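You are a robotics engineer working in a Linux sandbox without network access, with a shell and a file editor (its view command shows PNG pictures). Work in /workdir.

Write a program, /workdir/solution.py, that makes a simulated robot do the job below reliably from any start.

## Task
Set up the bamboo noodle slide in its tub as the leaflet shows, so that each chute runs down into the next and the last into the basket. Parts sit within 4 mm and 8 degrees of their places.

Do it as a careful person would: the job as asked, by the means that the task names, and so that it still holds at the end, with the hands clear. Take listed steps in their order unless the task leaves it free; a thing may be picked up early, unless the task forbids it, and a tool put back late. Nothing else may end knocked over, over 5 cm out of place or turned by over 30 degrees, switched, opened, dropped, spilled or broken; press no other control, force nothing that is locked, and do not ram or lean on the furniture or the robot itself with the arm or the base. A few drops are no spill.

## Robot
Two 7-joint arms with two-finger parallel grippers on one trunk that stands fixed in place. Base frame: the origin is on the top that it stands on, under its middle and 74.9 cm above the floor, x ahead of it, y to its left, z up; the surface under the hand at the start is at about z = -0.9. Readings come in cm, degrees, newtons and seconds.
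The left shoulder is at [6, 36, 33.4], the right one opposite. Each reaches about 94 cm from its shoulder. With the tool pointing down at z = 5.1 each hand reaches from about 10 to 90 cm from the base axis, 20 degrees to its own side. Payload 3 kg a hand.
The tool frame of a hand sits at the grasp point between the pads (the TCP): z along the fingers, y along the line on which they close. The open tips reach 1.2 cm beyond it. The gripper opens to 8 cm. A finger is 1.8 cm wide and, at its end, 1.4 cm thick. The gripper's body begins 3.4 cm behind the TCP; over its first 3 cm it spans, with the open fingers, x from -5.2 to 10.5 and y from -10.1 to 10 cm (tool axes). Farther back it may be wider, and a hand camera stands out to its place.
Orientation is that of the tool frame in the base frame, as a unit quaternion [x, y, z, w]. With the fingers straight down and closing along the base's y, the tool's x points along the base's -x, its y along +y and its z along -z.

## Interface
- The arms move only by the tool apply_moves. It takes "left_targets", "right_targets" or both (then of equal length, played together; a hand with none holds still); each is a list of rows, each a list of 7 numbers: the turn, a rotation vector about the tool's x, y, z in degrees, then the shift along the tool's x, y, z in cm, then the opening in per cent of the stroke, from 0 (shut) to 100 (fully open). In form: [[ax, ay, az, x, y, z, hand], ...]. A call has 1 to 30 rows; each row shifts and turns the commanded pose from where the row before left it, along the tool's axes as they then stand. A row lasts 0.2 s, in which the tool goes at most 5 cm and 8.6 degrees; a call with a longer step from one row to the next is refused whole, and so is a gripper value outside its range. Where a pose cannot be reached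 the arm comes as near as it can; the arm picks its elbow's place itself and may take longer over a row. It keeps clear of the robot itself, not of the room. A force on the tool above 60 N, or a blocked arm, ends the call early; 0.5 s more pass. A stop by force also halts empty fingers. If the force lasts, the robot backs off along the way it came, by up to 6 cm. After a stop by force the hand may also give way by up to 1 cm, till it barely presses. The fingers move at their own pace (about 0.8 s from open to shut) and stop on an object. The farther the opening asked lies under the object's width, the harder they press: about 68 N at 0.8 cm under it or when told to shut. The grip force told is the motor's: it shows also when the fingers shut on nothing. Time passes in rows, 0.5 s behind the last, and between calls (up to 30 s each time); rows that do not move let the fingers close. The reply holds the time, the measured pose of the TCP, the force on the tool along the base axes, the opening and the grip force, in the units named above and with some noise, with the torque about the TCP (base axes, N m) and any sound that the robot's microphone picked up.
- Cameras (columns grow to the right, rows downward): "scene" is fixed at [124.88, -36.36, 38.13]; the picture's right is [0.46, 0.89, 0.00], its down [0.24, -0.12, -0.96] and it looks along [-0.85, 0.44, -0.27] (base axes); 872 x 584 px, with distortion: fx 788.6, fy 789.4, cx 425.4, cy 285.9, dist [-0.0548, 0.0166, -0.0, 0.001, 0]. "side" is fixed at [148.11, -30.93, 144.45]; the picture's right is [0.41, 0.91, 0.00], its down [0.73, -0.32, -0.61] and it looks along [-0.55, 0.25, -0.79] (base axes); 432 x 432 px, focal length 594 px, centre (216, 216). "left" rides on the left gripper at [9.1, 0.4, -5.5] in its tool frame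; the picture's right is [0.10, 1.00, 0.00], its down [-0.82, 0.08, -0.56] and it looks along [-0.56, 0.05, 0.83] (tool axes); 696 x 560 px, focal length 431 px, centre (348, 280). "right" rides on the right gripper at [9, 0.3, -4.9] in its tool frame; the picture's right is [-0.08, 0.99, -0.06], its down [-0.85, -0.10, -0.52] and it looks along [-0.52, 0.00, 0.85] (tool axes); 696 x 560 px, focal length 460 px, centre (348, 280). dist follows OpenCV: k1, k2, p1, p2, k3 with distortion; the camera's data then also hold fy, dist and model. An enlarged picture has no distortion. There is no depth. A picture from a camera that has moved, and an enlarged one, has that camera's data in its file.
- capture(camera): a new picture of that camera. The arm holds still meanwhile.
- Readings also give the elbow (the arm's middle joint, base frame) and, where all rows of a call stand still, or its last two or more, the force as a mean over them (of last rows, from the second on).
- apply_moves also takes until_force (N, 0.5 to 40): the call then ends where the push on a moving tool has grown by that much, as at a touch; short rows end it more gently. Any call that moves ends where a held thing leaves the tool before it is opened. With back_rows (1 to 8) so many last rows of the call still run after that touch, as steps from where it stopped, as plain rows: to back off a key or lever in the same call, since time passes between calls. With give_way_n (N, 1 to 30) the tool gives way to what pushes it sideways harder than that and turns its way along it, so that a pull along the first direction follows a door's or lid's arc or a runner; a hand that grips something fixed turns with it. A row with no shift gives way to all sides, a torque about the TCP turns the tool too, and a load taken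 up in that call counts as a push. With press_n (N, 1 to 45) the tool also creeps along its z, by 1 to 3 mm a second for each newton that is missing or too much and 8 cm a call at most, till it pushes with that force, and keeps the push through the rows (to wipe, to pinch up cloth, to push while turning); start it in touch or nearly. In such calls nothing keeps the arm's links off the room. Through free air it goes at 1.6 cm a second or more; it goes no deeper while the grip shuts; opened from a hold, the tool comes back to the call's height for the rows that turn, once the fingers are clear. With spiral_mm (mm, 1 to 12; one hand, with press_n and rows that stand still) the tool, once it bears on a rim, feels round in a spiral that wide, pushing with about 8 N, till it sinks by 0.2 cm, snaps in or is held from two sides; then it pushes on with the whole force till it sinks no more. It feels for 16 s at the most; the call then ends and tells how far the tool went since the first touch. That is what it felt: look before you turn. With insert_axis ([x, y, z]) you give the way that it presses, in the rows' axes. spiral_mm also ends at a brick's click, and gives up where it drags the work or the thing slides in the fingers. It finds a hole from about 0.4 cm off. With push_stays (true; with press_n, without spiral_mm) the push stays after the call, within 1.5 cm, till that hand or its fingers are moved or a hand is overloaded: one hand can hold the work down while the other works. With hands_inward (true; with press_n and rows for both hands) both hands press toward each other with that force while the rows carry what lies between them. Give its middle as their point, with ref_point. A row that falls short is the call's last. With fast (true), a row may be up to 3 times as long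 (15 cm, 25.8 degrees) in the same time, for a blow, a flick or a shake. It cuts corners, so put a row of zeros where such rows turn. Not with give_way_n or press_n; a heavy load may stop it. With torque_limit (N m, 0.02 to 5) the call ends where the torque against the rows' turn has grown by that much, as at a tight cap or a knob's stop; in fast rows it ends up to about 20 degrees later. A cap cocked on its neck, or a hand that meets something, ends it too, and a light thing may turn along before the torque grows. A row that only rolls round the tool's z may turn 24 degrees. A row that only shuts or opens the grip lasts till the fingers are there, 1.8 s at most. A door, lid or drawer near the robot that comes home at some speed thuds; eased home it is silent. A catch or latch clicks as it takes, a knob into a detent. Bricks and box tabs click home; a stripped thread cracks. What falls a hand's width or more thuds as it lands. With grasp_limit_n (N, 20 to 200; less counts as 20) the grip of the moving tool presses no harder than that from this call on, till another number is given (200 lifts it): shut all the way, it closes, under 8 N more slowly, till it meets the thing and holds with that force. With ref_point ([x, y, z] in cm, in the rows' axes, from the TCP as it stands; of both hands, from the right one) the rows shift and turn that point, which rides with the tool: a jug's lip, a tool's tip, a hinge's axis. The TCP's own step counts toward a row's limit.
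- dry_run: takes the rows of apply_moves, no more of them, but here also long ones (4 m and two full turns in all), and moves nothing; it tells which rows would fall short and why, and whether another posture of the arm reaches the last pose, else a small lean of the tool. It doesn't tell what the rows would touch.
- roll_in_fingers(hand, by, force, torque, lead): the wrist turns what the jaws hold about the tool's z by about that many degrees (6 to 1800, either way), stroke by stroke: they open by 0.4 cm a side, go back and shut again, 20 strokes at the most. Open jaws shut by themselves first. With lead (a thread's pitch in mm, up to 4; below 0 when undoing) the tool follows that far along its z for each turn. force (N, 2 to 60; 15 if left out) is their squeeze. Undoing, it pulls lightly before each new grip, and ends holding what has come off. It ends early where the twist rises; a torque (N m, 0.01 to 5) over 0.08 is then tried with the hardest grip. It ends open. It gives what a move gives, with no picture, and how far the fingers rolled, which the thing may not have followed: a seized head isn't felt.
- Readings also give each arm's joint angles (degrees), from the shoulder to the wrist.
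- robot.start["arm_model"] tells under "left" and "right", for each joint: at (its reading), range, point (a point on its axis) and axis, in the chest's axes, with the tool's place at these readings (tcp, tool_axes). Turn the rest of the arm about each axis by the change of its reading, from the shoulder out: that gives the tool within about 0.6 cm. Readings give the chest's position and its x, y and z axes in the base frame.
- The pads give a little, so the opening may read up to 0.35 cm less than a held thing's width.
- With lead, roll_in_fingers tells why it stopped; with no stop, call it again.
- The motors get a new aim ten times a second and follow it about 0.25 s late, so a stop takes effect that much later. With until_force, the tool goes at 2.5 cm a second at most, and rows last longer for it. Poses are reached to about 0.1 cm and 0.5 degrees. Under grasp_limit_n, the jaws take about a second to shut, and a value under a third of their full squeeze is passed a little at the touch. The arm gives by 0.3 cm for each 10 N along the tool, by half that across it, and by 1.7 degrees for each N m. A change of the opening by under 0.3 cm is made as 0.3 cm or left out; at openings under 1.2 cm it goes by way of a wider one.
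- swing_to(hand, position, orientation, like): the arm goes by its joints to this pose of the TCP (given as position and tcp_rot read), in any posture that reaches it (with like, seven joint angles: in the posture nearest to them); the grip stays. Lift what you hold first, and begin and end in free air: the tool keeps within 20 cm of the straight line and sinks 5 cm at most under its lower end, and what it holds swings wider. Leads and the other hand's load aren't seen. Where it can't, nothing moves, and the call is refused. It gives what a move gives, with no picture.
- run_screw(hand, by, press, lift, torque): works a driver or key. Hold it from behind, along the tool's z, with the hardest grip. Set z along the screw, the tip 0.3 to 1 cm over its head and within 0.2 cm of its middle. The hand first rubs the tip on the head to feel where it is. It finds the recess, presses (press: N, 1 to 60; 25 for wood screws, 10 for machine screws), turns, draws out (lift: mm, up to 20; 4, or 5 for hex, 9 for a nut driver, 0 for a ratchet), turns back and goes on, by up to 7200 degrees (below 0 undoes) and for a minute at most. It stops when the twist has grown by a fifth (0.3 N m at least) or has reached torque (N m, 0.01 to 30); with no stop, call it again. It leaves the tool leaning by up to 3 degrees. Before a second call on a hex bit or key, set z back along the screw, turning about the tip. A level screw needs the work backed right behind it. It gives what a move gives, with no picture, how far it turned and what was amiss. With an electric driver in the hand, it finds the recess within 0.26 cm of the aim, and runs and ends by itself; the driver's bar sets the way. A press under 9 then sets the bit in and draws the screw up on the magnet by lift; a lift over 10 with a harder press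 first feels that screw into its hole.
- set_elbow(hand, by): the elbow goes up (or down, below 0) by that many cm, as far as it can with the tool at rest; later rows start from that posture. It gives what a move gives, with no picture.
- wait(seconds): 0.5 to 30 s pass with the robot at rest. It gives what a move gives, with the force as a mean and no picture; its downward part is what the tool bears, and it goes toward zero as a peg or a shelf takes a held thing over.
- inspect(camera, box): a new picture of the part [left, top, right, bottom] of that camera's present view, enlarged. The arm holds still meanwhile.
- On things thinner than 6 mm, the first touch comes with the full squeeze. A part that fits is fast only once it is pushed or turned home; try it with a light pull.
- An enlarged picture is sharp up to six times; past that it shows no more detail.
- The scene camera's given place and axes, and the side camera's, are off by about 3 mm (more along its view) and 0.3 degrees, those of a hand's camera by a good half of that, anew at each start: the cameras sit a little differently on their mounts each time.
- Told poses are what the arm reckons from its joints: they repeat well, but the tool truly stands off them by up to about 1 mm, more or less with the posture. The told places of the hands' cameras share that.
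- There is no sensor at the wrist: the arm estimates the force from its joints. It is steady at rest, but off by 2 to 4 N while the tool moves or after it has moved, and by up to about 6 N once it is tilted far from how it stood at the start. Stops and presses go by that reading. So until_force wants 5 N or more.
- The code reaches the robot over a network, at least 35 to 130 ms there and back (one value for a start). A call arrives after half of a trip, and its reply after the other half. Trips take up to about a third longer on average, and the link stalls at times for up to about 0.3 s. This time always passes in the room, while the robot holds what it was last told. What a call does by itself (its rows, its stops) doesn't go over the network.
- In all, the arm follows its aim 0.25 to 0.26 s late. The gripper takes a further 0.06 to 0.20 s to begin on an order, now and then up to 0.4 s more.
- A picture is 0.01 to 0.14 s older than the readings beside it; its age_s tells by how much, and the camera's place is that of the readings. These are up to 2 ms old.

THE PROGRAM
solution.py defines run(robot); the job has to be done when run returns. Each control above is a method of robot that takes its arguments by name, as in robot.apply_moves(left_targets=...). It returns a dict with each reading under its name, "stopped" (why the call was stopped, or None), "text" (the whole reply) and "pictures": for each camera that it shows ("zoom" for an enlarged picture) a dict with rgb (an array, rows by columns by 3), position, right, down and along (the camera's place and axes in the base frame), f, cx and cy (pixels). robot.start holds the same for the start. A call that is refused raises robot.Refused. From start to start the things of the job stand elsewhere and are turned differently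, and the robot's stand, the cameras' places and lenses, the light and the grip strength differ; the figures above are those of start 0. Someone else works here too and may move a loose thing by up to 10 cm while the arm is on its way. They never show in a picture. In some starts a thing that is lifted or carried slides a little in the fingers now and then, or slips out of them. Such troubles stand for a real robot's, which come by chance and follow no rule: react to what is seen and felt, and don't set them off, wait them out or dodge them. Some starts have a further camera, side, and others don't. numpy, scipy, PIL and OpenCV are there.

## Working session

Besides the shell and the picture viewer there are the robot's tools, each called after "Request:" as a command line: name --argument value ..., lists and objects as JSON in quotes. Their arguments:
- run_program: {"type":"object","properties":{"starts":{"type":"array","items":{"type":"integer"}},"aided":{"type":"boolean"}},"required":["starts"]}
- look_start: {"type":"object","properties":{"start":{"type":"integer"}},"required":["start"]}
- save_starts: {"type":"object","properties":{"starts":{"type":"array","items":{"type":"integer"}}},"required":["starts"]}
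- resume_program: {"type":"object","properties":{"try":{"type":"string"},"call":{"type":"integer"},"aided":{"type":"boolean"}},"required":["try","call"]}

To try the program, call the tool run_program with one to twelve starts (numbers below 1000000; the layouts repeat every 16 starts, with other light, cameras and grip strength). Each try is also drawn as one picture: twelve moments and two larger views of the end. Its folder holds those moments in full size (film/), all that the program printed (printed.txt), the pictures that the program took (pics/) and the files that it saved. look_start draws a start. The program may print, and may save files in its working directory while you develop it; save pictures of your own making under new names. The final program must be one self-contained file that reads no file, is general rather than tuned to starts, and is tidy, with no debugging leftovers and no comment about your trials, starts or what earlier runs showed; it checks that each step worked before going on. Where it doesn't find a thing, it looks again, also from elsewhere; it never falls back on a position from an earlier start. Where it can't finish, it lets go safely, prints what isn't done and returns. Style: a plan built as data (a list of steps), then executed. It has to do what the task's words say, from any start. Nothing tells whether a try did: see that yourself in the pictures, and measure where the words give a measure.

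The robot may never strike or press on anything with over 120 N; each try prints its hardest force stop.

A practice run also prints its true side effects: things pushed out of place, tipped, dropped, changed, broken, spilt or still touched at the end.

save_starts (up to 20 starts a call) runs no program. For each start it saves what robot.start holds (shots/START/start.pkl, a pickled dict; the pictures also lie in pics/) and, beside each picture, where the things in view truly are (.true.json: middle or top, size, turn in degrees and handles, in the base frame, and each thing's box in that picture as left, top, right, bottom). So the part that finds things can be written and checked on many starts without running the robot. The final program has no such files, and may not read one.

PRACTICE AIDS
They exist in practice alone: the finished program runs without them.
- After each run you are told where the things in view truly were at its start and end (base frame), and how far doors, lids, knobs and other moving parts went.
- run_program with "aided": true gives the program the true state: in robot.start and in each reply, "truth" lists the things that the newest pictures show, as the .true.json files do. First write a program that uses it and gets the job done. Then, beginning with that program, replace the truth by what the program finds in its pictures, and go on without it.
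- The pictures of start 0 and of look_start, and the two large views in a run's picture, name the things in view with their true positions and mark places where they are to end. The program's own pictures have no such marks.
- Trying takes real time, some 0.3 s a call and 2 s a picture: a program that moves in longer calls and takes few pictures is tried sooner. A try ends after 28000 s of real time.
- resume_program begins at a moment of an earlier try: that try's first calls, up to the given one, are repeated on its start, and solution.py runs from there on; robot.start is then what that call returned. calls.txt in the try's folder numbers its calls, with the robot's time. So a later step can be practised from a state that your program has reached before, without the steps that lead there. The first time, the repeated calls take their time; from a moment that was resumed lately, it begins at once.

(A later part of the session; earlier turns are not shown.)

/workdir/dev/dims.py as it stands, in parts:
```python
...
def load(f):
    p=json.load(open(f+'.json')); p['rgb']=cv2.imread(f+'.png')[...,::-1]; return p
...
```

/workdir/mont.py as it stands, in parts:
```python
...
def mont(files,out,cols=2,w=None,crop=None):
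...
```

```bash
cd /workdir && cat src/30_fit.py src/50_motion.py dev/survey_run.py
```

```text
# ---------------------------------------------------------------- pictures and edge fitting

def camera_pose(picture):
    u, _, vt = np.linalg.svd(np.array([picture["right"], picture["down"], picture["along"]]).T)
    return pose(u @ vt, picture["position"])


class View:
    """One picture. Its layers: log brightness, two log colour ratios and greenness."""

    def __init__(self, picture, camera, mounts, blinds=()):
        self.camera, self.mounts, self.blinds = camera, mounts, list(blinds)
        self.told = camera_pose(picture)
        self.f, self.centre = picture["f"], np.array([picture["cx"], picture["cy"]]) - 0.5
        rgb = cv2.GaussianBlur(np.asarray(picture["rgb"], np.float32), (0, 0), 0.8)
        self.rgb, self.extent = rgb, np.array(rgb.shape[1::-1])

    @property
    def T(self):
        return self.told @ self.mounts[self.camera]

    def project(self, points):
        local = carry(inverse(self.T), points)
        depth = np.maximum(local[..., 2], 0.1)
        return local[..., :2] / depth[..., None] * self.f + self.centre, depth

    def framed(self, pixels, margin=3):
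        return np.all((pixels >= margin) & (pixels <= self.extent - 1 - margin), -1)

    def sees(self, points, others=()):
        seen = self.framed(self.project(points)[0])
        for other in [*self.blinds, *others]:
            if seen.any():
                seen[seen] = ~other.hides(self.T[:3, 3], points[seen])
        return seen

    def colours(self, pixels):
        return cv2.remap(self.rgb, pixels.astype(np.float32), None, cv2.INTER_LINEAR, None, cv2.BORDER_REPLICATE)


def greenness(rgb):
    return np.log((rgb[..., 1] + 10) / (np.maximum(rgb[..., 0], rgb[..., 2]) + 10))


def is_green(rgb):
    return np.clip((greenness(rgb) - 0.08) / 0.12, 0, 1)


CONTRAST = np.array([[0.33, 0.34, 0.33], [-1.6, 1.6, 0.0], [0.5, 0.5, -1.0]], np.float32).T
FAINT_EDGE = 0.022


class Trace:
    """The edges of a thing that a view should show, and the search for them in the picture."""

    def __init__(self, thing, view, others=()):
        self.thing, self.view = thing, view
        index, paints = thing.shape.outline(thing.inward(view.T[:3, 3]))
        seen = view.sees(thing.outward(thing.shape.edge_points[index]), others)
        self.index, paints = index[seen], paints[seen]
        self.share = seen.mean()
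        self.dark = (paints[:, 0] == DARK) * 1.0 - (paints[:, 1] == DARK)
        self.green = ((paints[:, 0] == GREEN) * 1.0 - (paints[:, 1] == GREEN)) * (self.dark == 0)

    def search(self, reach):
        """Looks across each edge, up to reach cm away. Sets how far off it was found, and how clearly."""
        thing, view = self.thing, self.view
        self.points = thing.outward(thing.shape.edge_points[self.index])
        pixels, depth = view.project(self.points)
        ahead = view.project(self.points + 0.01 * thing.shape.edge_ways[self.index] @ thing.T[:3, :3].T)[0]
        along = unit(ahead - pixels)
        left = np.c_[along[:, 1], -along[:, 0]]
        self.pixel = depth / view.f
        span = np.maximum(reach / self.pixel, 2.0)
        stride = np.maximum(span / 24, 0.7)
        half = int(np.ceil(np.max(span / stride))) + 2
        offsets = np.arange(-half, half + 1) * stride[:, None]
        line = pixels[:, None] + offsets[..., None] * left[:, None]
        spread = (np.clip(0.05 / self.pixel, 0.8, 3.0)[:, None] * along)[:, None]
        rgb = sum(view.colours(line + k * spread) for k in (-2, -1, 0, 1, 2)) / 5
        change = rgb[:, 2:] - rgb[:, :-2]
        level = ndimage.uniform_filter1d(rgb, 7, axis=1)[:, 1:-1] + 20
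        strength = np.linalg.norm(change / level @ CONTRAST, axis=2)
        green = greenness(rgb)
        wrong = (self.dark[:, None] * change.sum(2) > 0) | (self.green[:, None] * (green[:, 2:] - green[:, :-2]) < 0)
        steep = np.linalg.norm(change @ CONTRAST, axis=2)
        before, here, after = steep[:, :-2], steep[:, 1:-1], steep[:, 2:]
        peak = (here >= before) & (here > after) & ~wrong[:, 1:-1] & view.framed(line[:, 2:-2], 1)
        found = offsets[:, 2:-2] + stride[:, None] * (after - before) / np.maximum(4 * here - 2 * (before + after), 1e-6)
        clear = np.where(peak, strength[:, 1:-1] ** 2 / (strength[:, 1:-1] ** 2 + (2 * FAINT_EDGE) ** 2), 0)
        found = np.where(peak, found, 0)
        merit = clear * strength[:, 1:-1] ** 0.3 * np.exp(-(found / span[:, None]) ** 2)
        best = np.arange(len(pixels)), merit.argmax(1)
        self.off, self.clear, self.span = found[best] * self.pixel, clear[best], span * self.pixel
        slant = np.sum(left * (pixels - view.centre), 1) / view.f
        self.across = np.c_[left, -slant] @ view.T[:3, :3].T
        return self

    def weights(self, off):
        noise = 0.03 ** 2 + (0.5 * self.pixel) ** 2
        return self.clear / noise / (1 + (off / (0.35 * self.span)) ** 2) ** 2

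    def by_pose(self, pivot):
        """How the edges move in the picture with a turn about the pivot and with a shift."""
        return np.c_[np.cross(self.points - pivot, self.across), self.across]

    def hits(self):
        self.search(0.12)
        return self.clear * np.exp(-self.off ** 2 / (0.07 ** 2 + self.pixel ** 2))


def traces(thing, views, others=()):
    near = [v for v in views if v.framed(v.project(thing.corners[::3])[0]).any()]
    return [t for t in (Trace(thing, v, others) for v in near) if len(t.index) >= 12]


def nudged(T, step, pivot):
    rotation = spin(step[:3])
    return pose(rotation, pivot - rotation @ pivot + step[3:6]) @ T


def robust_step(found, slopes, stiffness, pull=0.0):
    """The least-squares step that lays the edges on those found, with little heed to strays."""
    step = np.zeros(len(stiffness))
    for soften in (3.0, 1.7, 1.0):
        normal, right = np.diag(stiffness), stiffness * pull
        for trace, slope in zip(found, slopes):
            weight = trace.weights((trace.off - slope @ step) / soften)
            normal, right = normal + slope.T @ (slope * weight[:, None]), right + slope.T @ (weight * trace.off)
        step = np.linalg.solve(normal, right)
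    return step


COARSE = (0.9, 0.6, 0.4, 0.25, 0.15)
FINE = (0.3, 0.18, 0.1, 0.07)


def refine(thing, views, others=(), reaches=FINE, level=False):
    """Moves the thing's pose onto its edges in the views. With level, its tilt is kept."""
    stiffness = np.array([1e9 if level else 2e3] * 2 + [200.0, 20.0, 20.0, 20.0])
    for reach in reaches:
        found = traces(thing, views, others)
        for _ in range(2 if found else 0):
            pivot = thing.middle
            slopes = [trace.search(reach).by_pose(pivot) for trace in found]
            thing.T = nudged(thing.T, robust_step(found, slopes, stiffness), pivot)
    return thing


def judge(thing, views, others=()):
    """Sets and returns the thing's score: how well the views bear out its edges and its green, from 0 to 1."""
    found = traces(thing, views, others)
    thing.score = 0.0
    if found and max(trace.share for trace in found) > 0.2:
        green, paints = [np.zeros(0)], [np.zeros(0)]
        for trace in found:
            points, paint = thing.shape.skin(thing.inward(trace.view.T[:3, 3]))
            points = thing.outward(points)
            seen = trace.view.sees(points, others)
            if seen.any():
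                green.append(is_green(trace.view.colours(trace.view.project(points[seen])[0][None])[0]))
                paints.append(paint[seen])
        green, due = np.concatenate(green), np.concatenate(paints) == GREEN
        missing = np.sum(1 - green[due]) / (due.sum() + 0.15 * len(due) + 1)
        surplus = np.sum(green[~due]) / ((~due).sum() + 0.15 * len(due) + 1)
        thing.score = float(np.concatenate([trace.hits() for trace in found]).mean() * (1 - missing) * (1 - surplus))
    return thing.score


def calibrate(things, views, mounts, reaches, cameras=()):
    """Fits the things' poses, their common size and how the named cameras sit on their mounts, all at once."""
    first = 6 * len(things)
    for reach in reaches:
        found = [(k, t) for k, thing in enumerate(things)
                 for t in traces(thing, views, [other for other in things if other is not thing])]
        for _ in range(2):
            stiffness = np.r_[np.tile([2e3, 2e3, 200, 20, 20, 20], len(things)),
                              np.tile([3e6] * 3 + [900] * 3, len(cameras)), 1e3]
            pull, slopes = np.zeros(len(stiffness)), []
            for k, thing in enumerate(things):
                if thing.kind == "tub":
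                    stiffness[6 * k:6 * k + 2], pull[6 * k:6 * k + 3] = 1e8, np.cross(thing.T[:3, 2], UP)
            for k, camera in enumerate(cameras):
                pull[first + 6 * k:first + 6 * k + 6] = -np.r_[spin_of(mounts[camera]), mounts[camera][:3, 3]]
            for k, trace in found:
                origin, eye = trace.thing.T[:3, 3], trace.view.T
                slope = np.zeros((len(trace.index), len(stiffness)))
                slope[:, 6 * k:6 * k + 6] = trace.search(reach).by_pose(origin)
                slope[:, -1] = np.sum((trace.points - origin) * trace.across, 1)
                if trace.view.camera in cameras:
                    at = first + 6 * cameras.index(trace.view.camera)
                    slope[:, at:at + 6] = -trace.by_pose(eye[:3, 3]) @ np.kron(np.eye(2), eye[:3, :3])
                slopes.append(slope)
            step = robust_step([trace for _, trace in found], slopes, stiffness, pull)
            for k, thing in enumerate(things):
                thing.T = nudged(thing.T, step[6 * k:6 * k + 6], thing.T[:3, 3])
                thing.size *= 1 + step[-1]
            for k, camera in enumerate(cameras):
                change = step[first + 6 * k:first + 6 * k + 6]
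                mounts[camera] = mounts[camera] @ pose(spin(change[:3]), change[3:])


# ---------------------------------------------------------------- the arm and the room it needs

# Boxes (low and high corner, tool axes): palm, its upper half, side box, camera, its bracket, wrist.
HAND_BOXES = np.array([[[-2.3, -10.3, -7.0], [2.3, 10.3, -3.4]], [[-3.2, -10.6, -15.5], [3.2, 10.6, -7.0]],
                       [[-5.3, -2.0, -8.6], [-2.0, 2.0, -4.2]], [[7.6, -2.0, -9.0], [12.2, 2.4, -3.9]],
                       [[3.0, -1.0, -11.0], [9.0, 1.2, -6.5]], [[-5.0, -5.0, -26.0], [5.0, 5.0, -10.0]]])
BODY_MARGIN = 0.5
FAR = 4.0


def hand_boxes(opening):
    """The two finger tips, the two finger roots and the hand's body."""
    gap = opening / 2
    tip = np.array([[-0.9, gap, -1.0], [0.9, gap + 1.45, 1.05]])
    root = np.array([[-1.1, gap + 0.6, -3.6], [1.1, gap + 2.65, -1.2]])
    fingers = np.sort([box * [1, side, 1] for box in (tip, root) for side in (1, -1)], axis=1)
    return np.concatenate([fingers, HAND_BOXES])


def boxes_thing(boxes, T):
    faces = [face for low, high in boxes
             for face in block(*(high - low) * [0.5, 0.5, 1], at=shift(*(low + high)[:2] / 2, low[2]))]
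    return Thing("robot", Shape(faces, 2.0), T)


def hand_room(tool, opening, points, floor=-np.inf, body_margin=BODY_MARGIN):
    """The least distance of the hand from the points and the floor."""
    boxes = hand_boxes(opening)
    middles, halves = boxes.mean(1), (boxes[:, 1] - boxes[:, 0]) / 2
    room = carry(tool, middles)[:, 2] - halves @ np.abs(tool[2, :3]) - floor
    local = carry(inverse(tool), points)
    local = local[(local[:, 2] < 1 + FAR) & (np.abs(local[:, 1]) < 10 + FAR) & (np.abs(local[:, 0] - 3.5) < 9 + FAR)]
    if len(local):
        outside = np.maximum(np.abs(local - middles[:, None]) - halves[:, None], 0)
        room = np.minimum(room, np.sqrt(np.einsum("bpk,bpk->bp", outside, outside).min(1)))
    room[4:] -= body_margin
    return min(room.min(), FAR)


class Obstacles:
    """What the hand, its load and the arm have to keep off."""

    def __init__(self, clouds, floor):
        self.points, self.floor = np.concatenate(clouds), floor
        self.tree = cKDTree(self.points)

    def hand_room(self, tool, opening):
        return hand_room(tool, opening, self.points, self.floor)

    def room(self, points, radius=0.0):
        distances = self.tree.query(points, distance_upper_bound=FAR + np.max(radius))[0]
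        return min(FAR, np.min(np.minimum(distances, points[:, 2] - self.floor) - radius))


def lean_and_yaw(tool):
    """Splits a tool's orientation into its lean from straight down (a rotation vector) and its yaw."""
    lean = unit(np.cross(-UP, tool[:3, 2])) * np.radians(angle(-UP, tool[:3, 2]))
    return lean, heading(-spin(-lean) @ tool[:3, 0])


def tool_pose(position, yaw, pitch=0.0):
    return shift(*position) @ turn("z", yaw) @ DOWN @ turn("y", pitch)


def line(start, end, step=3.0, degrees=6.0, laps=0, via=None):
    """Poses from start (left out) to end. The yaw goes the short way, plus so many full turns."""
    (lean0, yaw0), (lean1, yaw1) = lean_and_yaw(start), lean_and_yaw(end)
    swing = wrap(yaw1 - yaw0) + 360 * laps
    a, b = start[:3, 3], end[:3, 3]
    bulge = np.zeros(3) if via is None else via - (a + b) / 2
    count = int(np.ceil(max((np.linalg.norm(b - a) + 4 * np.linalg.norm(bulge)) / step, 1,
                            (abs(swing) + np.degrees(np.linalg.norm(lean1 - lean0))) / degrees)))
    return [pose(spin(lean0 + t * (lean1 - lean0)), a + t * (b - a) + 4 * t * (1 - t) * bulge)
            @ turn("z", yaw0 + t * swing) @ DOWN for t in np.arange(1, count + 1) / count]


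class Arm:
    """The kinematics of one arm."""

    def __init__(self, model, chest):
        self.zero, self.limits = np.array(model["at"]), np.array(model["range"])
        self.limits[3, 0] = 30.0    # the elbow stays bent
        self.points, self.axes = carry(chest, model["point"]), unit(np.array(model["axis"]) @ chest[:3, :3].T)
        self.tool = chest @ pose(np.array(model["tool_axes"]).T, model["tcp"])
        self.shoulder = self.points[0]

    def forward(self, joints):
        """The tool's pose, and a point on each joint's axis and that axis."""
        rotation, offset, points, axes = np.eye(3), np.zeros(3), np.empty((7, 3)), np.empty((7, 3))
        for k, change in enumerate(np.radians(joints - self.zero)):
            points[k], axes[k] = rotation @ self.points[k] + offset, rotation @ self.axes[k]
            rotation = rotation @ spin(self.axes[k] * change)
            offset = points[k] - rotation @ self.points[k]
        return pose(rotation, offset) @ self.tool, points, axes

    def solve(self, joints, goal, rounds, free=np.ones(7)):
        """Moves the free joints as little as can be to bring the tool to the goal; None if it doesn't get there."""
        for _ in range(rounds):
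            tool, points, axes = self.forward(joints)
            miss = np.r_[(goal[:3, 3] - tool[:3, 3]) / 100, cv2.Rodrigues(goal[:3, :3] @ tool[:3, :3].T)[0][:, 0]]
            if np.abs(miss).max() < 2e-3:
                return joints
            slope = np.r_[np.cross(axes, tool[:3, 3] - points).T / 100, axes.T] * free
            change = np.degrees(slope.T @ np.linalg.solve(slope @ slope.T + 1e-5 * np.eye(6), miss))
            joints = joints + change / max(1.0, np.abs(change).max() / 25)
        return None

    def posture(self, goal):
        """The joints that reach the goal with the elbow up, or None."""
        joints = np.array([self.axes[0, 2] * heading(goal[:3, 3] - self.shoulder), 15, 0, 120, 0, 45, 0])
        joints[6] = self.axes[6, 2] * wrap(lean_and_yaw(goal)[1] - lean_and_yaw(self.forward(joints)[0])[1])
        joints = self.solve(joints, goal, 14, np.arange(7) != 2)
        if joints is not None:
            joints[6] = self.limits[6].mean() + wrap(joints[6] - self.limits[6].mean())
        return joints

    def slack(self, joints):
        """How far the joints are from their limits."""
        return -1.0 if joints is None else min((joints - self.limits[:, 0]).min(), (self.limits[:, 1] - joints).min())

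    def easy_yaw(self, position):
        """The yaw that leaves the last joint in the middle of its range."""
        return heading(np.asarray(position) - self.shoulder) + self.axes[6, 2] * self.limits[6].mean()

    def balls(self, joints):
        """Middles and radius of balls that cover the elbow, the forearm and the wrist."""
        _, points, axes = self.forward(joints)
        return np.r_[np.linspace(points[3], points[5], 6), points[2:3], points[5] + np.outer([-5, 5], axes[5])], 7.0


class Hand:
    """One arm with its gripper: makes its moves and checks that they were made."""

    def __init__(self, robot, name):
        self.robot, self.name, self.reply = robot, name, robot.start
        chest = pose(np.array(robot.start["chest axes"]).T, robot.start["chest position"])
        self.arm = Arm(robot.start["arm_model"][name], chest)
        self.side = np.sign(self.arm.shoulder[1])
        self.home = tool_pose(self.arm.shoulder + [33, 8 * self.side, 8], 0)
        self.eye = inverse(self.tool) @ camera_pose(robot.start["pictures"][name])
        self.aim, self.opening = self.tool, 8.0
        self.load = None    # the thing in the fingers, posed in the tool's frame

    @property
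    def tool(self):
        return pose(Rotation.from_quat(self.reply[self.name + "_tcp_rot"]).as_matrix(),
                    self.reply[self.name + "_position"])

    @property
    def joints(self):
        return np.array(self.reply[self.name + "_joint angles"], float)

    @property
    def width(self):
        return self.reply[self.name + "_gripper_width"]

    def body(self):
        """The hand, the forearm and the upper arm as things."""
        points = self.arm.forward(self.joints)[1]
        things = [boxes_thing(hand_boxes(self.width) + np.array([[-0.12], [0.12]]), self.tool)]
        for a, b in (points[[3, 5]], points[[0, 3]]):
            frame = pose(Rotation.align_vectors(b - a, UP)[0].as_matrix(), a)
            things.append(boxes_thing(np.array([[[-7, -7, -7], [7, 7, np.linalg.norm(b - a) + 7]]]), frame))
        return things

    def follow(self, poses, **options):
        """Goes through the poses. Returns whether a touch (until_force) ended the move."""
        for first in range(0, len(poses), 30):
            rows = []
            for target in poses[first:first + 30]:
                step, self.aim = inverse(self.aim) @ target, target
                rows.append(np.r_[np.degrees(spin_of(step)), step[:3, 3], self.opening * 12.5].round(4).tolist())
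            self.reply = self.robot.apply_moves(**{self.name + "_targets": rows}, **options)
            distance, degrees = apart(self.tool, self.aim)
            why = self.reply["stopped"]
            if why or distance > 0.8 or degrees > 3:
                self.aim = self.tool
                if why and "as much as was asked" in why:
                    return True
                raise Trouble(why or f"the {self.name} hand fell short of its aim")
        return False

    def feel_to(self, goal, step=0.5, force=8.0):
        """Goes straight to the goal, or till it touches something."""
        return self.follow(line(self.aim, goal, step, 2.0), until_force=force)

    def set_fingers(self, opening, **options):
        self.opening = min(opening, 8.0)
        self.follow([self.aim], **options)

    def straighten(self):
        """Brings the elbow, which drifts from move to move, back up. Only for a tool in free air."""
        like = self.arm.posture(self.aim)
        if self.arm.slack(like) > 5 and np.abs(like - self.joints).max() > 15:
            try:
                self.reply = self.robot.swing_to(
                    hand=self.name, position=self.aim[:3, 3].tolist(),
                    orientation=Rotation.from_matrix(self.aim[:3, :3]).as_quat().tolist(), like=like.tolist())
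            except self.robot.Refused:
                self.reply = self.robot.set_elbow(hand=self.name, by=15)
            self.aim = self.tool

    def room_along(self, poses, obstacles, enough):
        """The least room that the hand and its load have on the way; it stops looking once that is under enough."""
        cloud = self.load.cloud[::3] if self.load else None
        least = FAR
        for tool in poses:
            least = min(least, obstacles.hand_room(tool, max(self.opening, self.width)),
                        obstacles.room(carry(tool, cloud)) if self.load else FAR)
            if least < enough:
                break
        return least

    def can_follow(self, poses, obstacles):
        """Whether the arm gets through the poses within its limits, clear of the room and of the robot."""
        joints = self.joints
        for tool in poses:
            joints = self.arm.solve(joints, tool, 5)
            if self.arm.slack(joints) < min(3.0, self.arm.slack(self.joints) - 0.5) or joints is None:
                return False
            if obstacles.room(*self.arm.balls(joints)) < 0:
                return False
        marks = [self.aim] + poses[::-(len(poses) // 30 + 1)][::-1]
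        steps = [inverse(a) @ b for a, b in zip(marks, marks[1:])]
        rows = [np.r_[np.degrees(spin_of(step)), step[:3, 3], self.opening * 12.5].tolist() for step in steps]
        return "would fall short" not in self.robot.dry_run(**{self.name + "_targets": rows})["text"]

    def route(self, goal, obstacles, beyond=()):
        """A way up, across and down to the goal, from which the poses beyond can be followed too; or None."""
        start, tries = self.aim, 0
        lowest = max(start[2, 3], goal[2, 3])
        end = self.arm.posture(goal)
        if self.arm.slack(end) < 0:
            return None
        due = self.arm.axes[[0, 2, 6], 2].round() @ (end - self.joints)[[0, 2, 6]]
        laps = round((due - wrap(lean_and_yaw(goal)[1] - lean_and_yaw(start)[1])) / 360)
        snug = [min(0.3, self.room_along([tool], obstacles, -FAR) - 0.15) for tool in (start, goal)]
        for margin, rise, outward in itertools.product((2.5, 1.0), (0, 3, 6, 10, 15, 21, 28, 36), (0, 10)):
            if rise and lowest + rise > 52:
                continue
            over, above = (shift(z=lowest + rise - tool[2, 3]) @ tool for tool in (start, goal))
            across = line(over, above, laps=laps, via=(over[:3, 3] + above[:3, 3]) / 2 + [outward, 0, 0])
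            if self.room_along([over] + across, obstacles, margin) < margin:
                continue
            up, down = line(start, over, 2.0), line(above, goal, 2.0)
            if all(self.room_along(leg, obstacles, least) >= least for leg, least in zip((up, down), snug)):
                poses = up + [over] + across + [above] + down
                if self.can_follow(poses + list(beyond), obstacles):
                    return poses
                tries += 1
                if tries > 7:
                    break
        return None

    def travel(self, goal, obstacles):
        poses = self.route(goal, obstacles)
        if poses is None:
            raise Trouble(f"the {self.name} hand has no free way")
        self.follow(poses)

    def view_pose(self, target, distance, yaw, pitch):
        """The tool pose from which the hand's camera looks at the target."""
        eye = tool_pose((0, 0, 0), yaw, pitch) @ self.eye
        return tool_pose(target - distance * eye[:3, 2] - eye[:3, 3], yaw, pitch)


import pickle
def run(robot):
    hands=[Hand(robot,n) for n in ('left','right')]
    guard=boxes_thing(np.array([[[5,-70,0],[90,70,21.]],[[5,-35,0],[33,35,27.5]]]),np.eye(4))
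    obs=Obstacles([guard.cloud],0)
    log=[]
    def keep(cam,r): log.append((cam,list(r['pictures'].values())[0],[{k:v for k,v in h.reply.items() if k!='pictures'} for h in hands]))
    hands[1].travel(hands[1].home,obs)
    for h in hands:
        h.opening=2
        for x,y,d,dyaw,pitch in [(50,-5,52,-45,12),(48,3,50,45,28),(48,12,52,125,10),(46,36,52,-45,14),(52,34,52,120,14),(44,40,52,45,30)]:
            tg=np.array([x,(y*h.side+6 if y<20 else y*h.side+3),2.])
            h.travel(h.view_pose(tg,d,h.arm.easy_yaw(tg)+dyaw*h.side,pitch),obs)
            keep(h.name,robot.capture(camera=h.name))
        h.travel(h.home,obs); j=h.joints; h.straighten()
    keep('scene',robot.inspect(camera='scene',box=[0,0,872,584]))
    st={k:v for k,v in robot.start.items()}; st['pictures']={c:{k:v for k,v in p.items() if k!='rgb'} for c,p in st['pictures'].items()}
    pickle.dump((st,log),open('survey.pkl','wb'))
```

```bash
cd /workdir && cat truth.py mont.py && sed -n 1,200p dev/dims.py && cat dev/t_hand.py && ls runs/008_start0 runs/008_start0/pics shots/0 shots/0/pics
```

```text
import json,glob,sys
def truth(i):
    out=[]
    for f in sorted(glob.glob(f'/workdir/shots/{i}/pics/*.true.json')):
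        for t in json.load(open(f))['things']:
            if not any(o['name']==t['name'] and o['centre']==t['centre'] for o in out): out.append(t)
    return sorted(out,key=lambda t:t['name'])
if __name__=='__main__':
    for i in sys.argv[1:]:
        print(i)
        for t in truth(i):
            print('   ',t['name'],t['centre'],t['size'],t['yaw'],t['tilt'],t['foot_top_z'],{k:t[k] for k in t if k not in('name','centre','size','yaw','tilt','foot_top_z','box')} or '')
import sys,cv2,numpy as np
def mont(files,out,cols=2,w=None,crop=None):
    ims=[cv2.imread(f) if isinstance(f,str) else f for f in files]
    if crop: ims=[i[crop[1]:crop[3],crop[0]:crop[2]] for i in ims]
    w=w or ims[0].shape[1]
    ims=[cv2.resize(i,(w,int(i.shape[0]*w/i.shape[1])),interpolation=cv2.INTER_AREA if w<i.shape[1] else cv2.INTER_CUBIC) for i in ims]
    h=max(i.shape[0] for i in ims)
    rows=(len(ims)+cols-1)//cols
    M=np.zeros((rows*h,cols*w,3),np.uint8)
    for k,i in enumerate(ims):
        M[(k//cols)*h:(k//cols)*h+i.shape[0],(k%cols)*w:(k%cols+1)*w]=i
    cv2.imwrite(out,M)
if __name__=='__main__':
    mont(sys.argv[4:],sys.argv[1],int(sys.argv[2]),int(sys.argv[3]))
import pickle,json,sys,os
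exec(''.join(open(f'/workdir/src/{f}.py').read() for f in ('00_head','10_mesh','30_fit')))
sys.path.insert(0,'/workdir')
from mont import mont
np.set_printoptions(suppress=True,linewidth=200,precision=3)
D=dict(ty=12.,th=3.2,tw=.9,tf=.8,rx=-7.5,ry=-6.2,ro=3.3,ri=2.7,rh=1.4,p0x=-1.,p0y=7.2,p1x=7.8,p1y=1.6,p2x=2.2,p2y=-7.2,pw=.62,pt=2.2,pc=.15,
 R=1.8,Rc=1.66,ch=.12,h0=16.7,h1=10.9,h2=5.1,nw=.6,nh=1.2,nc=.15,kw=.13,kr=1.86,k00=3.,k01=9.,k02=14.6,k10=3.,k11=9.,k20=3.,
 b_f=2.5,b_fh=.8,b_r1=3.6,b_z1=2.,b_r2=4.2,b_z2=3.,b_R=4.5,b_H=4.05,b_Ri=4.25,b_fl=2.4,b_fz=.9,
 cR=2.2,cr=1.9,c0=-8.5,c1=8.5,cz=4.35,cs=10.,w0=-8.3,w1=-7.9,bx=1.3,by=1.3,bh=1.9,cut=0.,cuti=.25,b_Rt=4.38)
if os.path.exists('/workdir/dev/dims.json'): D.update(json.load(open('/workdir/dev/dims.json')))
def faces(kind,D):
    g=type('G',(),D)
    if kind=='tub':
        F=loft([rectangle(13.5,g.ty,0),rectangle(13.5,g.ty,g.th),rectangle(13.5-g.tw,g.ty-g.tw,g.th),rectangle(13.5-g.tw,g.ty-g.tw,g.tf)])+[(rectangle(13.5-g.tw+.01,g.ty-g.tw+.01,g.tf),0)]
        F+=lathe([(g.ri,g.tf),(g.ro,g.tf),(g.ro,g.rh),(g.ri,g.rh),(g.ri,g.tf)],DARK,shift(g.rx,g.ry))
        for k in range(3): F+=block(g.pw,g.pw,g.pt-g.tf,g.pc,DARK,shift(D[f'p{k}x'],D[f'p{k}y'],g.tf))
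        return F
    if kind in('tall','medium','short'):
        k=('tall','medium','short').index(kind); h=D[f'h{k}']
        prof=[(0,0),(g.Rc,0),(g.R,g.ch)];paint=[GREEN,GREEN]
        for j in range(3-k):
            z=D[f'k{k}{j}']; prof+=[(g.R,z-g.kw),(g.kr,z),(g.R,z+g.kw)]; paint+=[GREEN,DARK,DARK]
        prof+=[(g.R,h-g.ch),(g.Rc,h),(0,h)];paint+=[GREEN,GREEN,PLAIN]
        return lathe(prof,paint)+block(g.nw,g.nw,g.nh,g.nc,PLAIN,shift(z=h))
    if kind=='basket':
        return lathe([(0,0),(g.b_f,0),(g.b_f,g.b_fh),(g.b_r1,g.b_z1),(g.b_r2,g.b_z2),(g.b_R,g.b_z3),(g.b_Rt,g.b_H),(g.b_Ri,g.b_z3),(g.b_r2-.3,g.b_z2),(g.b_r1-.3,g.b_z1),(g.b_fl,g.b_fz),(0,g.b_fz)],[0]*10+[DARK])
    if kind=='chute':
        at=shift(z=g.cz)@turn('y',g.cs)
        def arc(r,x):
            a=np.r_[np.pi,np.linspace(np.pi,2*np.pi,17),2*np.pi]; P=np.c_[np.full(19,x),r*np.cos(a),r*np.sin(a)+(0 if r else g.cut)]; P[[0,-1],2]=g.cut; return P
        F=[]
        for loops,paint in (([arc(g.cr,g.c0),arc(g.cR,g.c0),arc(g.cR,g.c1),arc(g.cr,g.c1)],[0,GREEN,0,0]),):
            F+=loft(loops+loops[:1],paint,at,closed=False)
            F+=[(carry(at,[l[0] for l in loops]),0),(carry(at,[l[-1] for l in loops[::-1]]),0)]
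        F+=loft([arc(0,g.w0),arc(g.cr,g.w0)],0,at,False)+loft([arc(g.cr,g.w1),arc(0,g.w1)],0,at,False)
        loops=[arc(0,g.w0),arc(g.cr,g.w0),arc(g.cr,g.w1),arc(0,g.w1)]
        F+=[(carry(at,[l[0] for l in loops]),0),(carry(at,[l[-1] for l in loops[::-1]]),0)]
        return F+block(g.bx,g.by,g.bh)
def load(f):
    p=json.load(open(f+'.json')); p['rgb']=cv2.imread(f+'.png')[...,::-1]; return p
def draw(view,things,scale=1):
    im=cv2.resize(view.rgb[...,::-1].clip(0,255).astype('u1'),None,fx=scale,fy=scale,interpolation=cv2.INTER_CUBIC)
    for th in things:
        for t in traces(th,[view],[o for o in things if o is not th]):
            h=t.hits()
            for p,x in zip(view.project(t.points)[0],h): cv2.circle(im,tuple(int(v) for v in ((p+.5)*scale-.5)*16),24,(0,0,255) if x<.4 else (255,255,0),-1,cv2.LINE_AA,4)
    return im
def fitdims(sets,keys,reaches):
    for reach in reaches:
        S={k:Shape(faces(k,D),.8 if k=='tub' else .4) for k in {t.kind for th,_,_ in sets for t in th}}
        dQ={}
        for kind in S:
            f,c=S[kind].samples[:,:2].astype(int).T; u=S[kind].samples[:,3:]
            for key in keys:
                Q=(np.array([q for q,_ in faces(kind,{**D,key:D[key]+1e-3})])-S[kind].quads)/1e-3
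                dQ[kind,key]=Q[f,c]*(1-u)+Q[f,(c+1)%4]*u
        N=len(keys); idx=[]
        for th,views,mounts in sets:
            idx.append(N); N+=6*len(th)+6*len(mounts)+1+6*len(views)
        st=np.full(N,30.);pull=np.zeros(N);found=[];slopes=[]
        for (th,views,mounts),o in zip(sets,idx):
            cams=list(mounts); oc=o+6*len(th); os_=oc+6*len(cams); ov=os_+1
            for k,c in enumerate(cams): st[oc+6*k:oc+6*k+6]=[1e6]*3+[300]*3; pull[oc+6*k:oc+6*k+6]=-np.r_[spin_of(mounts[c]),mounts[c][:3,3]]
            for k,v in enumerate(views):
                if not hasattr(v,'told0'): v.told0=v.told.copy()
                e=inverse(v.told0)@v.told
                st[ov+6*k:ov+6*k+6]=np.array([2e7]*3+[8000]*3)*(100 if v.camera=='scene' else 1); pull[ov+6*k:ov+6*k+6]=-np.r_[spin_of(e),e[:3,3]]
            for t in th: t.shape=S[t.kind]
            for k,t in enumerate(th):
                if t.tilt<5: st[o+6*k:o+6*k+2]=1e8; pull[o+6*k:o+6*k+3]=np.cross(t.T[:3,2],UP)
                for tr in traces(t,views,[x for x in th if x is not t]):
                    sl=np.zeros((len(tr.index),N)); tr.search(reach); eye=tr.view.T
                    sl[:,o+6*k:o+6*k+6]=tr.by_pose(t.T[:3,3]); sl[:,os_]=np.sum((tr.points-t.T[:3,3])*tr.across,1)
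                    J=-tr.by_pose(eye[:3,3])@np.kron(np.eye(2),eye[:3,:3])
                    a=oc+6*cams.index(tr.view.camera); sl[:,a:a+6]=J; a=ov+6*views.index(tr.view); sl[:,a:a+6]=J
                    for j,key in enumerate(keys): sl[:,j]=np.sum(dQ[t.kind,key][tr.index]@t.T[:3,:3].T*t.size*tr.across,1)
                    found.append(tr);slopes.append(sl)
        step=robust_step(found,slopes,st,pull)
        for j,key in enumerate(keys): D[key]+=step[j]
        for (th,views,mounts),o in zip(sets,idx):
            cams=list(mounts); oc=o+6*len(th); os_=oc+6*len(cams); ov=os_+1
            for k,t in enumerate(th): t.T=nudged(t.T,step[o+6*k:o+6*k+6],t.T[:3,3]); t.size*=1+step[os_]
            for k,c in enumerate(cams): ch=step[oc+6*k:oc+6*k+6]; mounts[c]=mounts[c]@pose(spin(ch[:3]),ch[3:])
            for k,v in enumerate(views): ch=step[ov+6*k:ov+6*k+6]; v.told=v.told@pose(spin(ch[:3]),ch[3:])
def mk(kind,x,y,z,yaw,s,extra=np.eye(4)): return Thing(kind,None,shift(x,y,z)@turn('z',yaw)@extra,s)
if __name__=='__main__':
    m1={'left':np.eye(4)}; P='runs/005_start14/pics/'
    v1=[View(load(P+f),'left',m1) for f in '003_left 005_left 008_left 010_left 013_left 015_zoom 018_zoom 020_zoom 024_zoom 027_zoom'.split()]
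    s=28.2/27
    t1=[mk('tub',50.3,1.4,-.2,83,s),mk('chute',63.4,35.3,.6,78,s),mk('chute',53.6,33.6,.6,104,s)]
    m2={'right':np.eye(4),'scene':np.eye(4)}; log=pickle.load(open('runs/006_start15/log.pkl','rb'))
    v2=[View(list(r['pictures'].values())[0],'right' if i<18 else 'scene',m2) for i,(n,r,_,_) in enumerate(log) if i<18 or i>27]
    s=27.1/27
    t2=[mk('tub',51,8.3,-.3,78,s),mk('basket',59.5,-19.6,.55,0,s),mk('medium',49.1,-21.3,.55,-84,s),mk('tall',48.1,-12.4,.55,-174,s),mk('short',70,-36.1,1.5,-55,s,turn('y',90)@shift(z=-3.15)@turn('z',20))]
    sets=[(t1,v1,m1),(t2,v2,m2)]
    fitdims(sets,['cut','cz'],[.3,.2])
    keys=[k for k in D if k not in('b_z1','b_z2','b_Ri','b_ri1','pc')]
    fitdims(sets,keys,[.2,.2,.15,.15,.1,.1,.08,.08,.06,.06])
    print({k:round(float(v),3) for k,v in D.items()})
    json.dump(D,open('dev/dims_fit.json','w'))
    for th,vs,m in sets:
        for t in th: print(t.kind,t.middle,round(heading(t.T[:3,0]),1),round(t.tilt,2),round(t.size,4),round(judge(t,vs,[o for o in th if o is not t]),2))
        for c in m: print(c,np.degrees(spin_of(m[c])),m[c][:3,3])
        print(np.std([np.r_[np.degrees(spin_of(inverse(v.told0)@v.told)),v.told[:3,3]-v.told0[:3,3]] for v in vs],0))
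    mont([draw(v1[6],t1),draw(v1[8],t1),draw(v2[1],t2),draw(v2[4],t2)],'tmp/m.png',4,450)
import pickle,sys,time
sys.path.insert(0,'/workdir')
from solution import *
from mont import mont
log=pickle.load(open('runs/006_start15/log.pkl','rb'))
ims=[]
for i in (18,20,22,23,27,26):
    n,r,T,_=log[i]; p=list(r['pictures'].values())[0]
    v=View(p,'c',{'c':pose(spin(np.radians([-0.098,0.012,0.218])),[-0.011,0.207,0.151]) if i!=26 else np.eye(4)}); im=p['rgb'][...,::-1].copy()
    th=boxes_thing(hand_boxes({23:0,27:3.6,26:3.6}.get(i,8))[:4 if i==26 else 99],T)
    for q in th.shape.quads: cv2.polylines(im,[v.project(th.outward(q))[0].astype('i4')],True,(0,0,255),1,cv2.LINE_AA)
    ims.append(im)
mont(ims,'tmp/m.png',3,480)
class Fake:
    start=pickle.load(open('shots/3/start.pkl','rb'))
    def dry_run(s,**k): return {'text':''}
guard=boxes_thing(np.array([[[5,-70,0],[90,70,21.]],[[5,-35,0],[33,35,27.5]]]),np.eye(4)); obs=Obstacles([guard.cloud],0)
for n in ('left','right'):
    h=Hand(Fake(),n)
    for x,y,d,dyaw,pitch in [(50,-5,52,-45,12),(48,3,50,45,28),(48,12,52,125,10),(46,36,52,-45,14),(52,34,52,120,14),(44,40,52,45,30)]:
        tg=np.array([x,(y*h.side+6 if y<20 else y*h.side+3),2.]); G=h.view_pose(tg,d,h.arm.easy_yaw(tg)+dyaw*h.side,pitch)
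        t=time.time(); r=h.route(G,obs); print(n,G[:3,3].round(),h.arm.posture(G).round(),r and len(r),round(time.time()-t,2))
runs/008_start0:
calls.txt
film
film.png
pics
printed.txt
solution.py
survey.pkl

runs/008_start0/pics:
000_left.json
000_left.png
000_right.json
000_right.png
000_scene.json
000_scene.png
000_side.json
000_side.png
007_left.json
007_left.png
011_left.json
011_left.png
015_left.json
015_left.png
020_left.json
020_left.png
025_left.json
025_left.png
029_left.json
029_left.png
036_right.json
036_right.png
040_right.json
040_right.png
044_right.json
044_right.png
049_right.json
049_right.png
054_right.json
054_right.png
058_right.json
058_right.png
062_zoom.json
062_zoom.png

shots/0:
pics
start.pkl

shots/0/pics:
000_left.json
000_left.png
000_left.true.json
000_right.json
000_right.png
000_right.true.json
000_scene.json
000_scene.png
000_scene.true.json
000_side.json
000_side.png
000_side.true.json
```

```bash
cd /workdir && python3 -c "
import pickle,sys
from mont import mont
st,log=pickle.load(open('runs/008_start0/survey.pkl','rb'))
for c,p,r in log: print(c,p['rgb'].shape,[round(x,1) for x in p['position']],p['f'],p['cx'],p['cy'])
from PIL import Image
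mont([Image.fromarray(p['rgb']) for c,p,r in log[:12]],'tmp/s0.png',3,440)
"
```

```text
left (560, 696, 3) [np.float64(60.0), np.float64(17.8), np.float64(50.2)] 431.0 348.0 280.0
left (560, 696, 3) [np.float64(42.4), np.float64(9.6), np.float64(51.7)] 431.0 348.0 280.0
left (560, 696, 3) [np.float64(38.8), np.float64(-1.0), np.float64(49.5)] 431.0 348.0 280.0
left (560, 696, 3) [np.float64(41.9), np.float64(56.4), np.float64(50.8)] 431.0 348.0 280.0
left (560, 696, 3) [np.float64(50.4), np.float64(19.2), np.float64(50.8)] 431.0 348.0 280.0
left (560, 696, 3) [np.float64(41.0), np.float64(39.8), np.float64(53.8)] 431.0 348.0 280.0
right (560, 696, 3) [np.float64(62.9), np.float64(-0.7), np.float64(51.0)] 460.5 348.0 280.0
right (560, 696, 3) [np.float64(45.9), np.float64(0.8), np.float64(51.9)] 460.5 348.0 280.0
right (560, 696, 3) [np.float64(34.2), np.float64(7.1), np.float64(50.4)] 460.5 348.0 280.0
right (560, 696, 3) [np.float64(47.4), np.float64(-48.6), np.float64(51.6)] 460.5 348.0 280.0
right (560, 696, 3) [np.float64(46.0), np.float64(-16.6), np.float64(51.6)] 460.5 348.0 280.0
right (560, 696, 3) [np.float64(42.6), np.float64(-37.3), np.float64(54.0)] 460.5 348.0 280.0
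scene (583, 872, 3) [np.float64(124.9), np.float64(-36.4), np.float64(38.1)] 771.0 425.9 285.5Traceback (most recent call last):
  File "<string>", line 7, in <module>
    mont([Image.fromarray(p['rgb']) for c,p,r in log[:12]],'tmp/s0.png',3,440)
    ~~~~^^^^^^^^^^^^^^^^^^^^^^^^^^^^^^^^^^^^^^^^^^^^^^^^^^^^^^^^^^^^^^^^^^^^^^
  File "/workdir/mont.py", line 6, in mont
    ims=[cv2.resize(i,(w,int(i.shape[0]*w/i.shape[1])),interpolation=cv2.INTER_AREA if w<i.shape[1] else cv2.INTER_CUBIC) for i in ims]
                             ^^^^^^^
AttributeError: 'Image' object has no attribute 'shape'. Did you mean: 'save'?
```

```bash
cd /workdir && python3 -c "
import pickle,sys
from mont import mont
st,log=pickle.load(open('runs/008_start0/survey.pkl','rb'))
mont([p['rgb'][...,::-1] for c,p,r in log[:12]],'tmp/s0.png',3,460)
"
```

```text
(no output)
```

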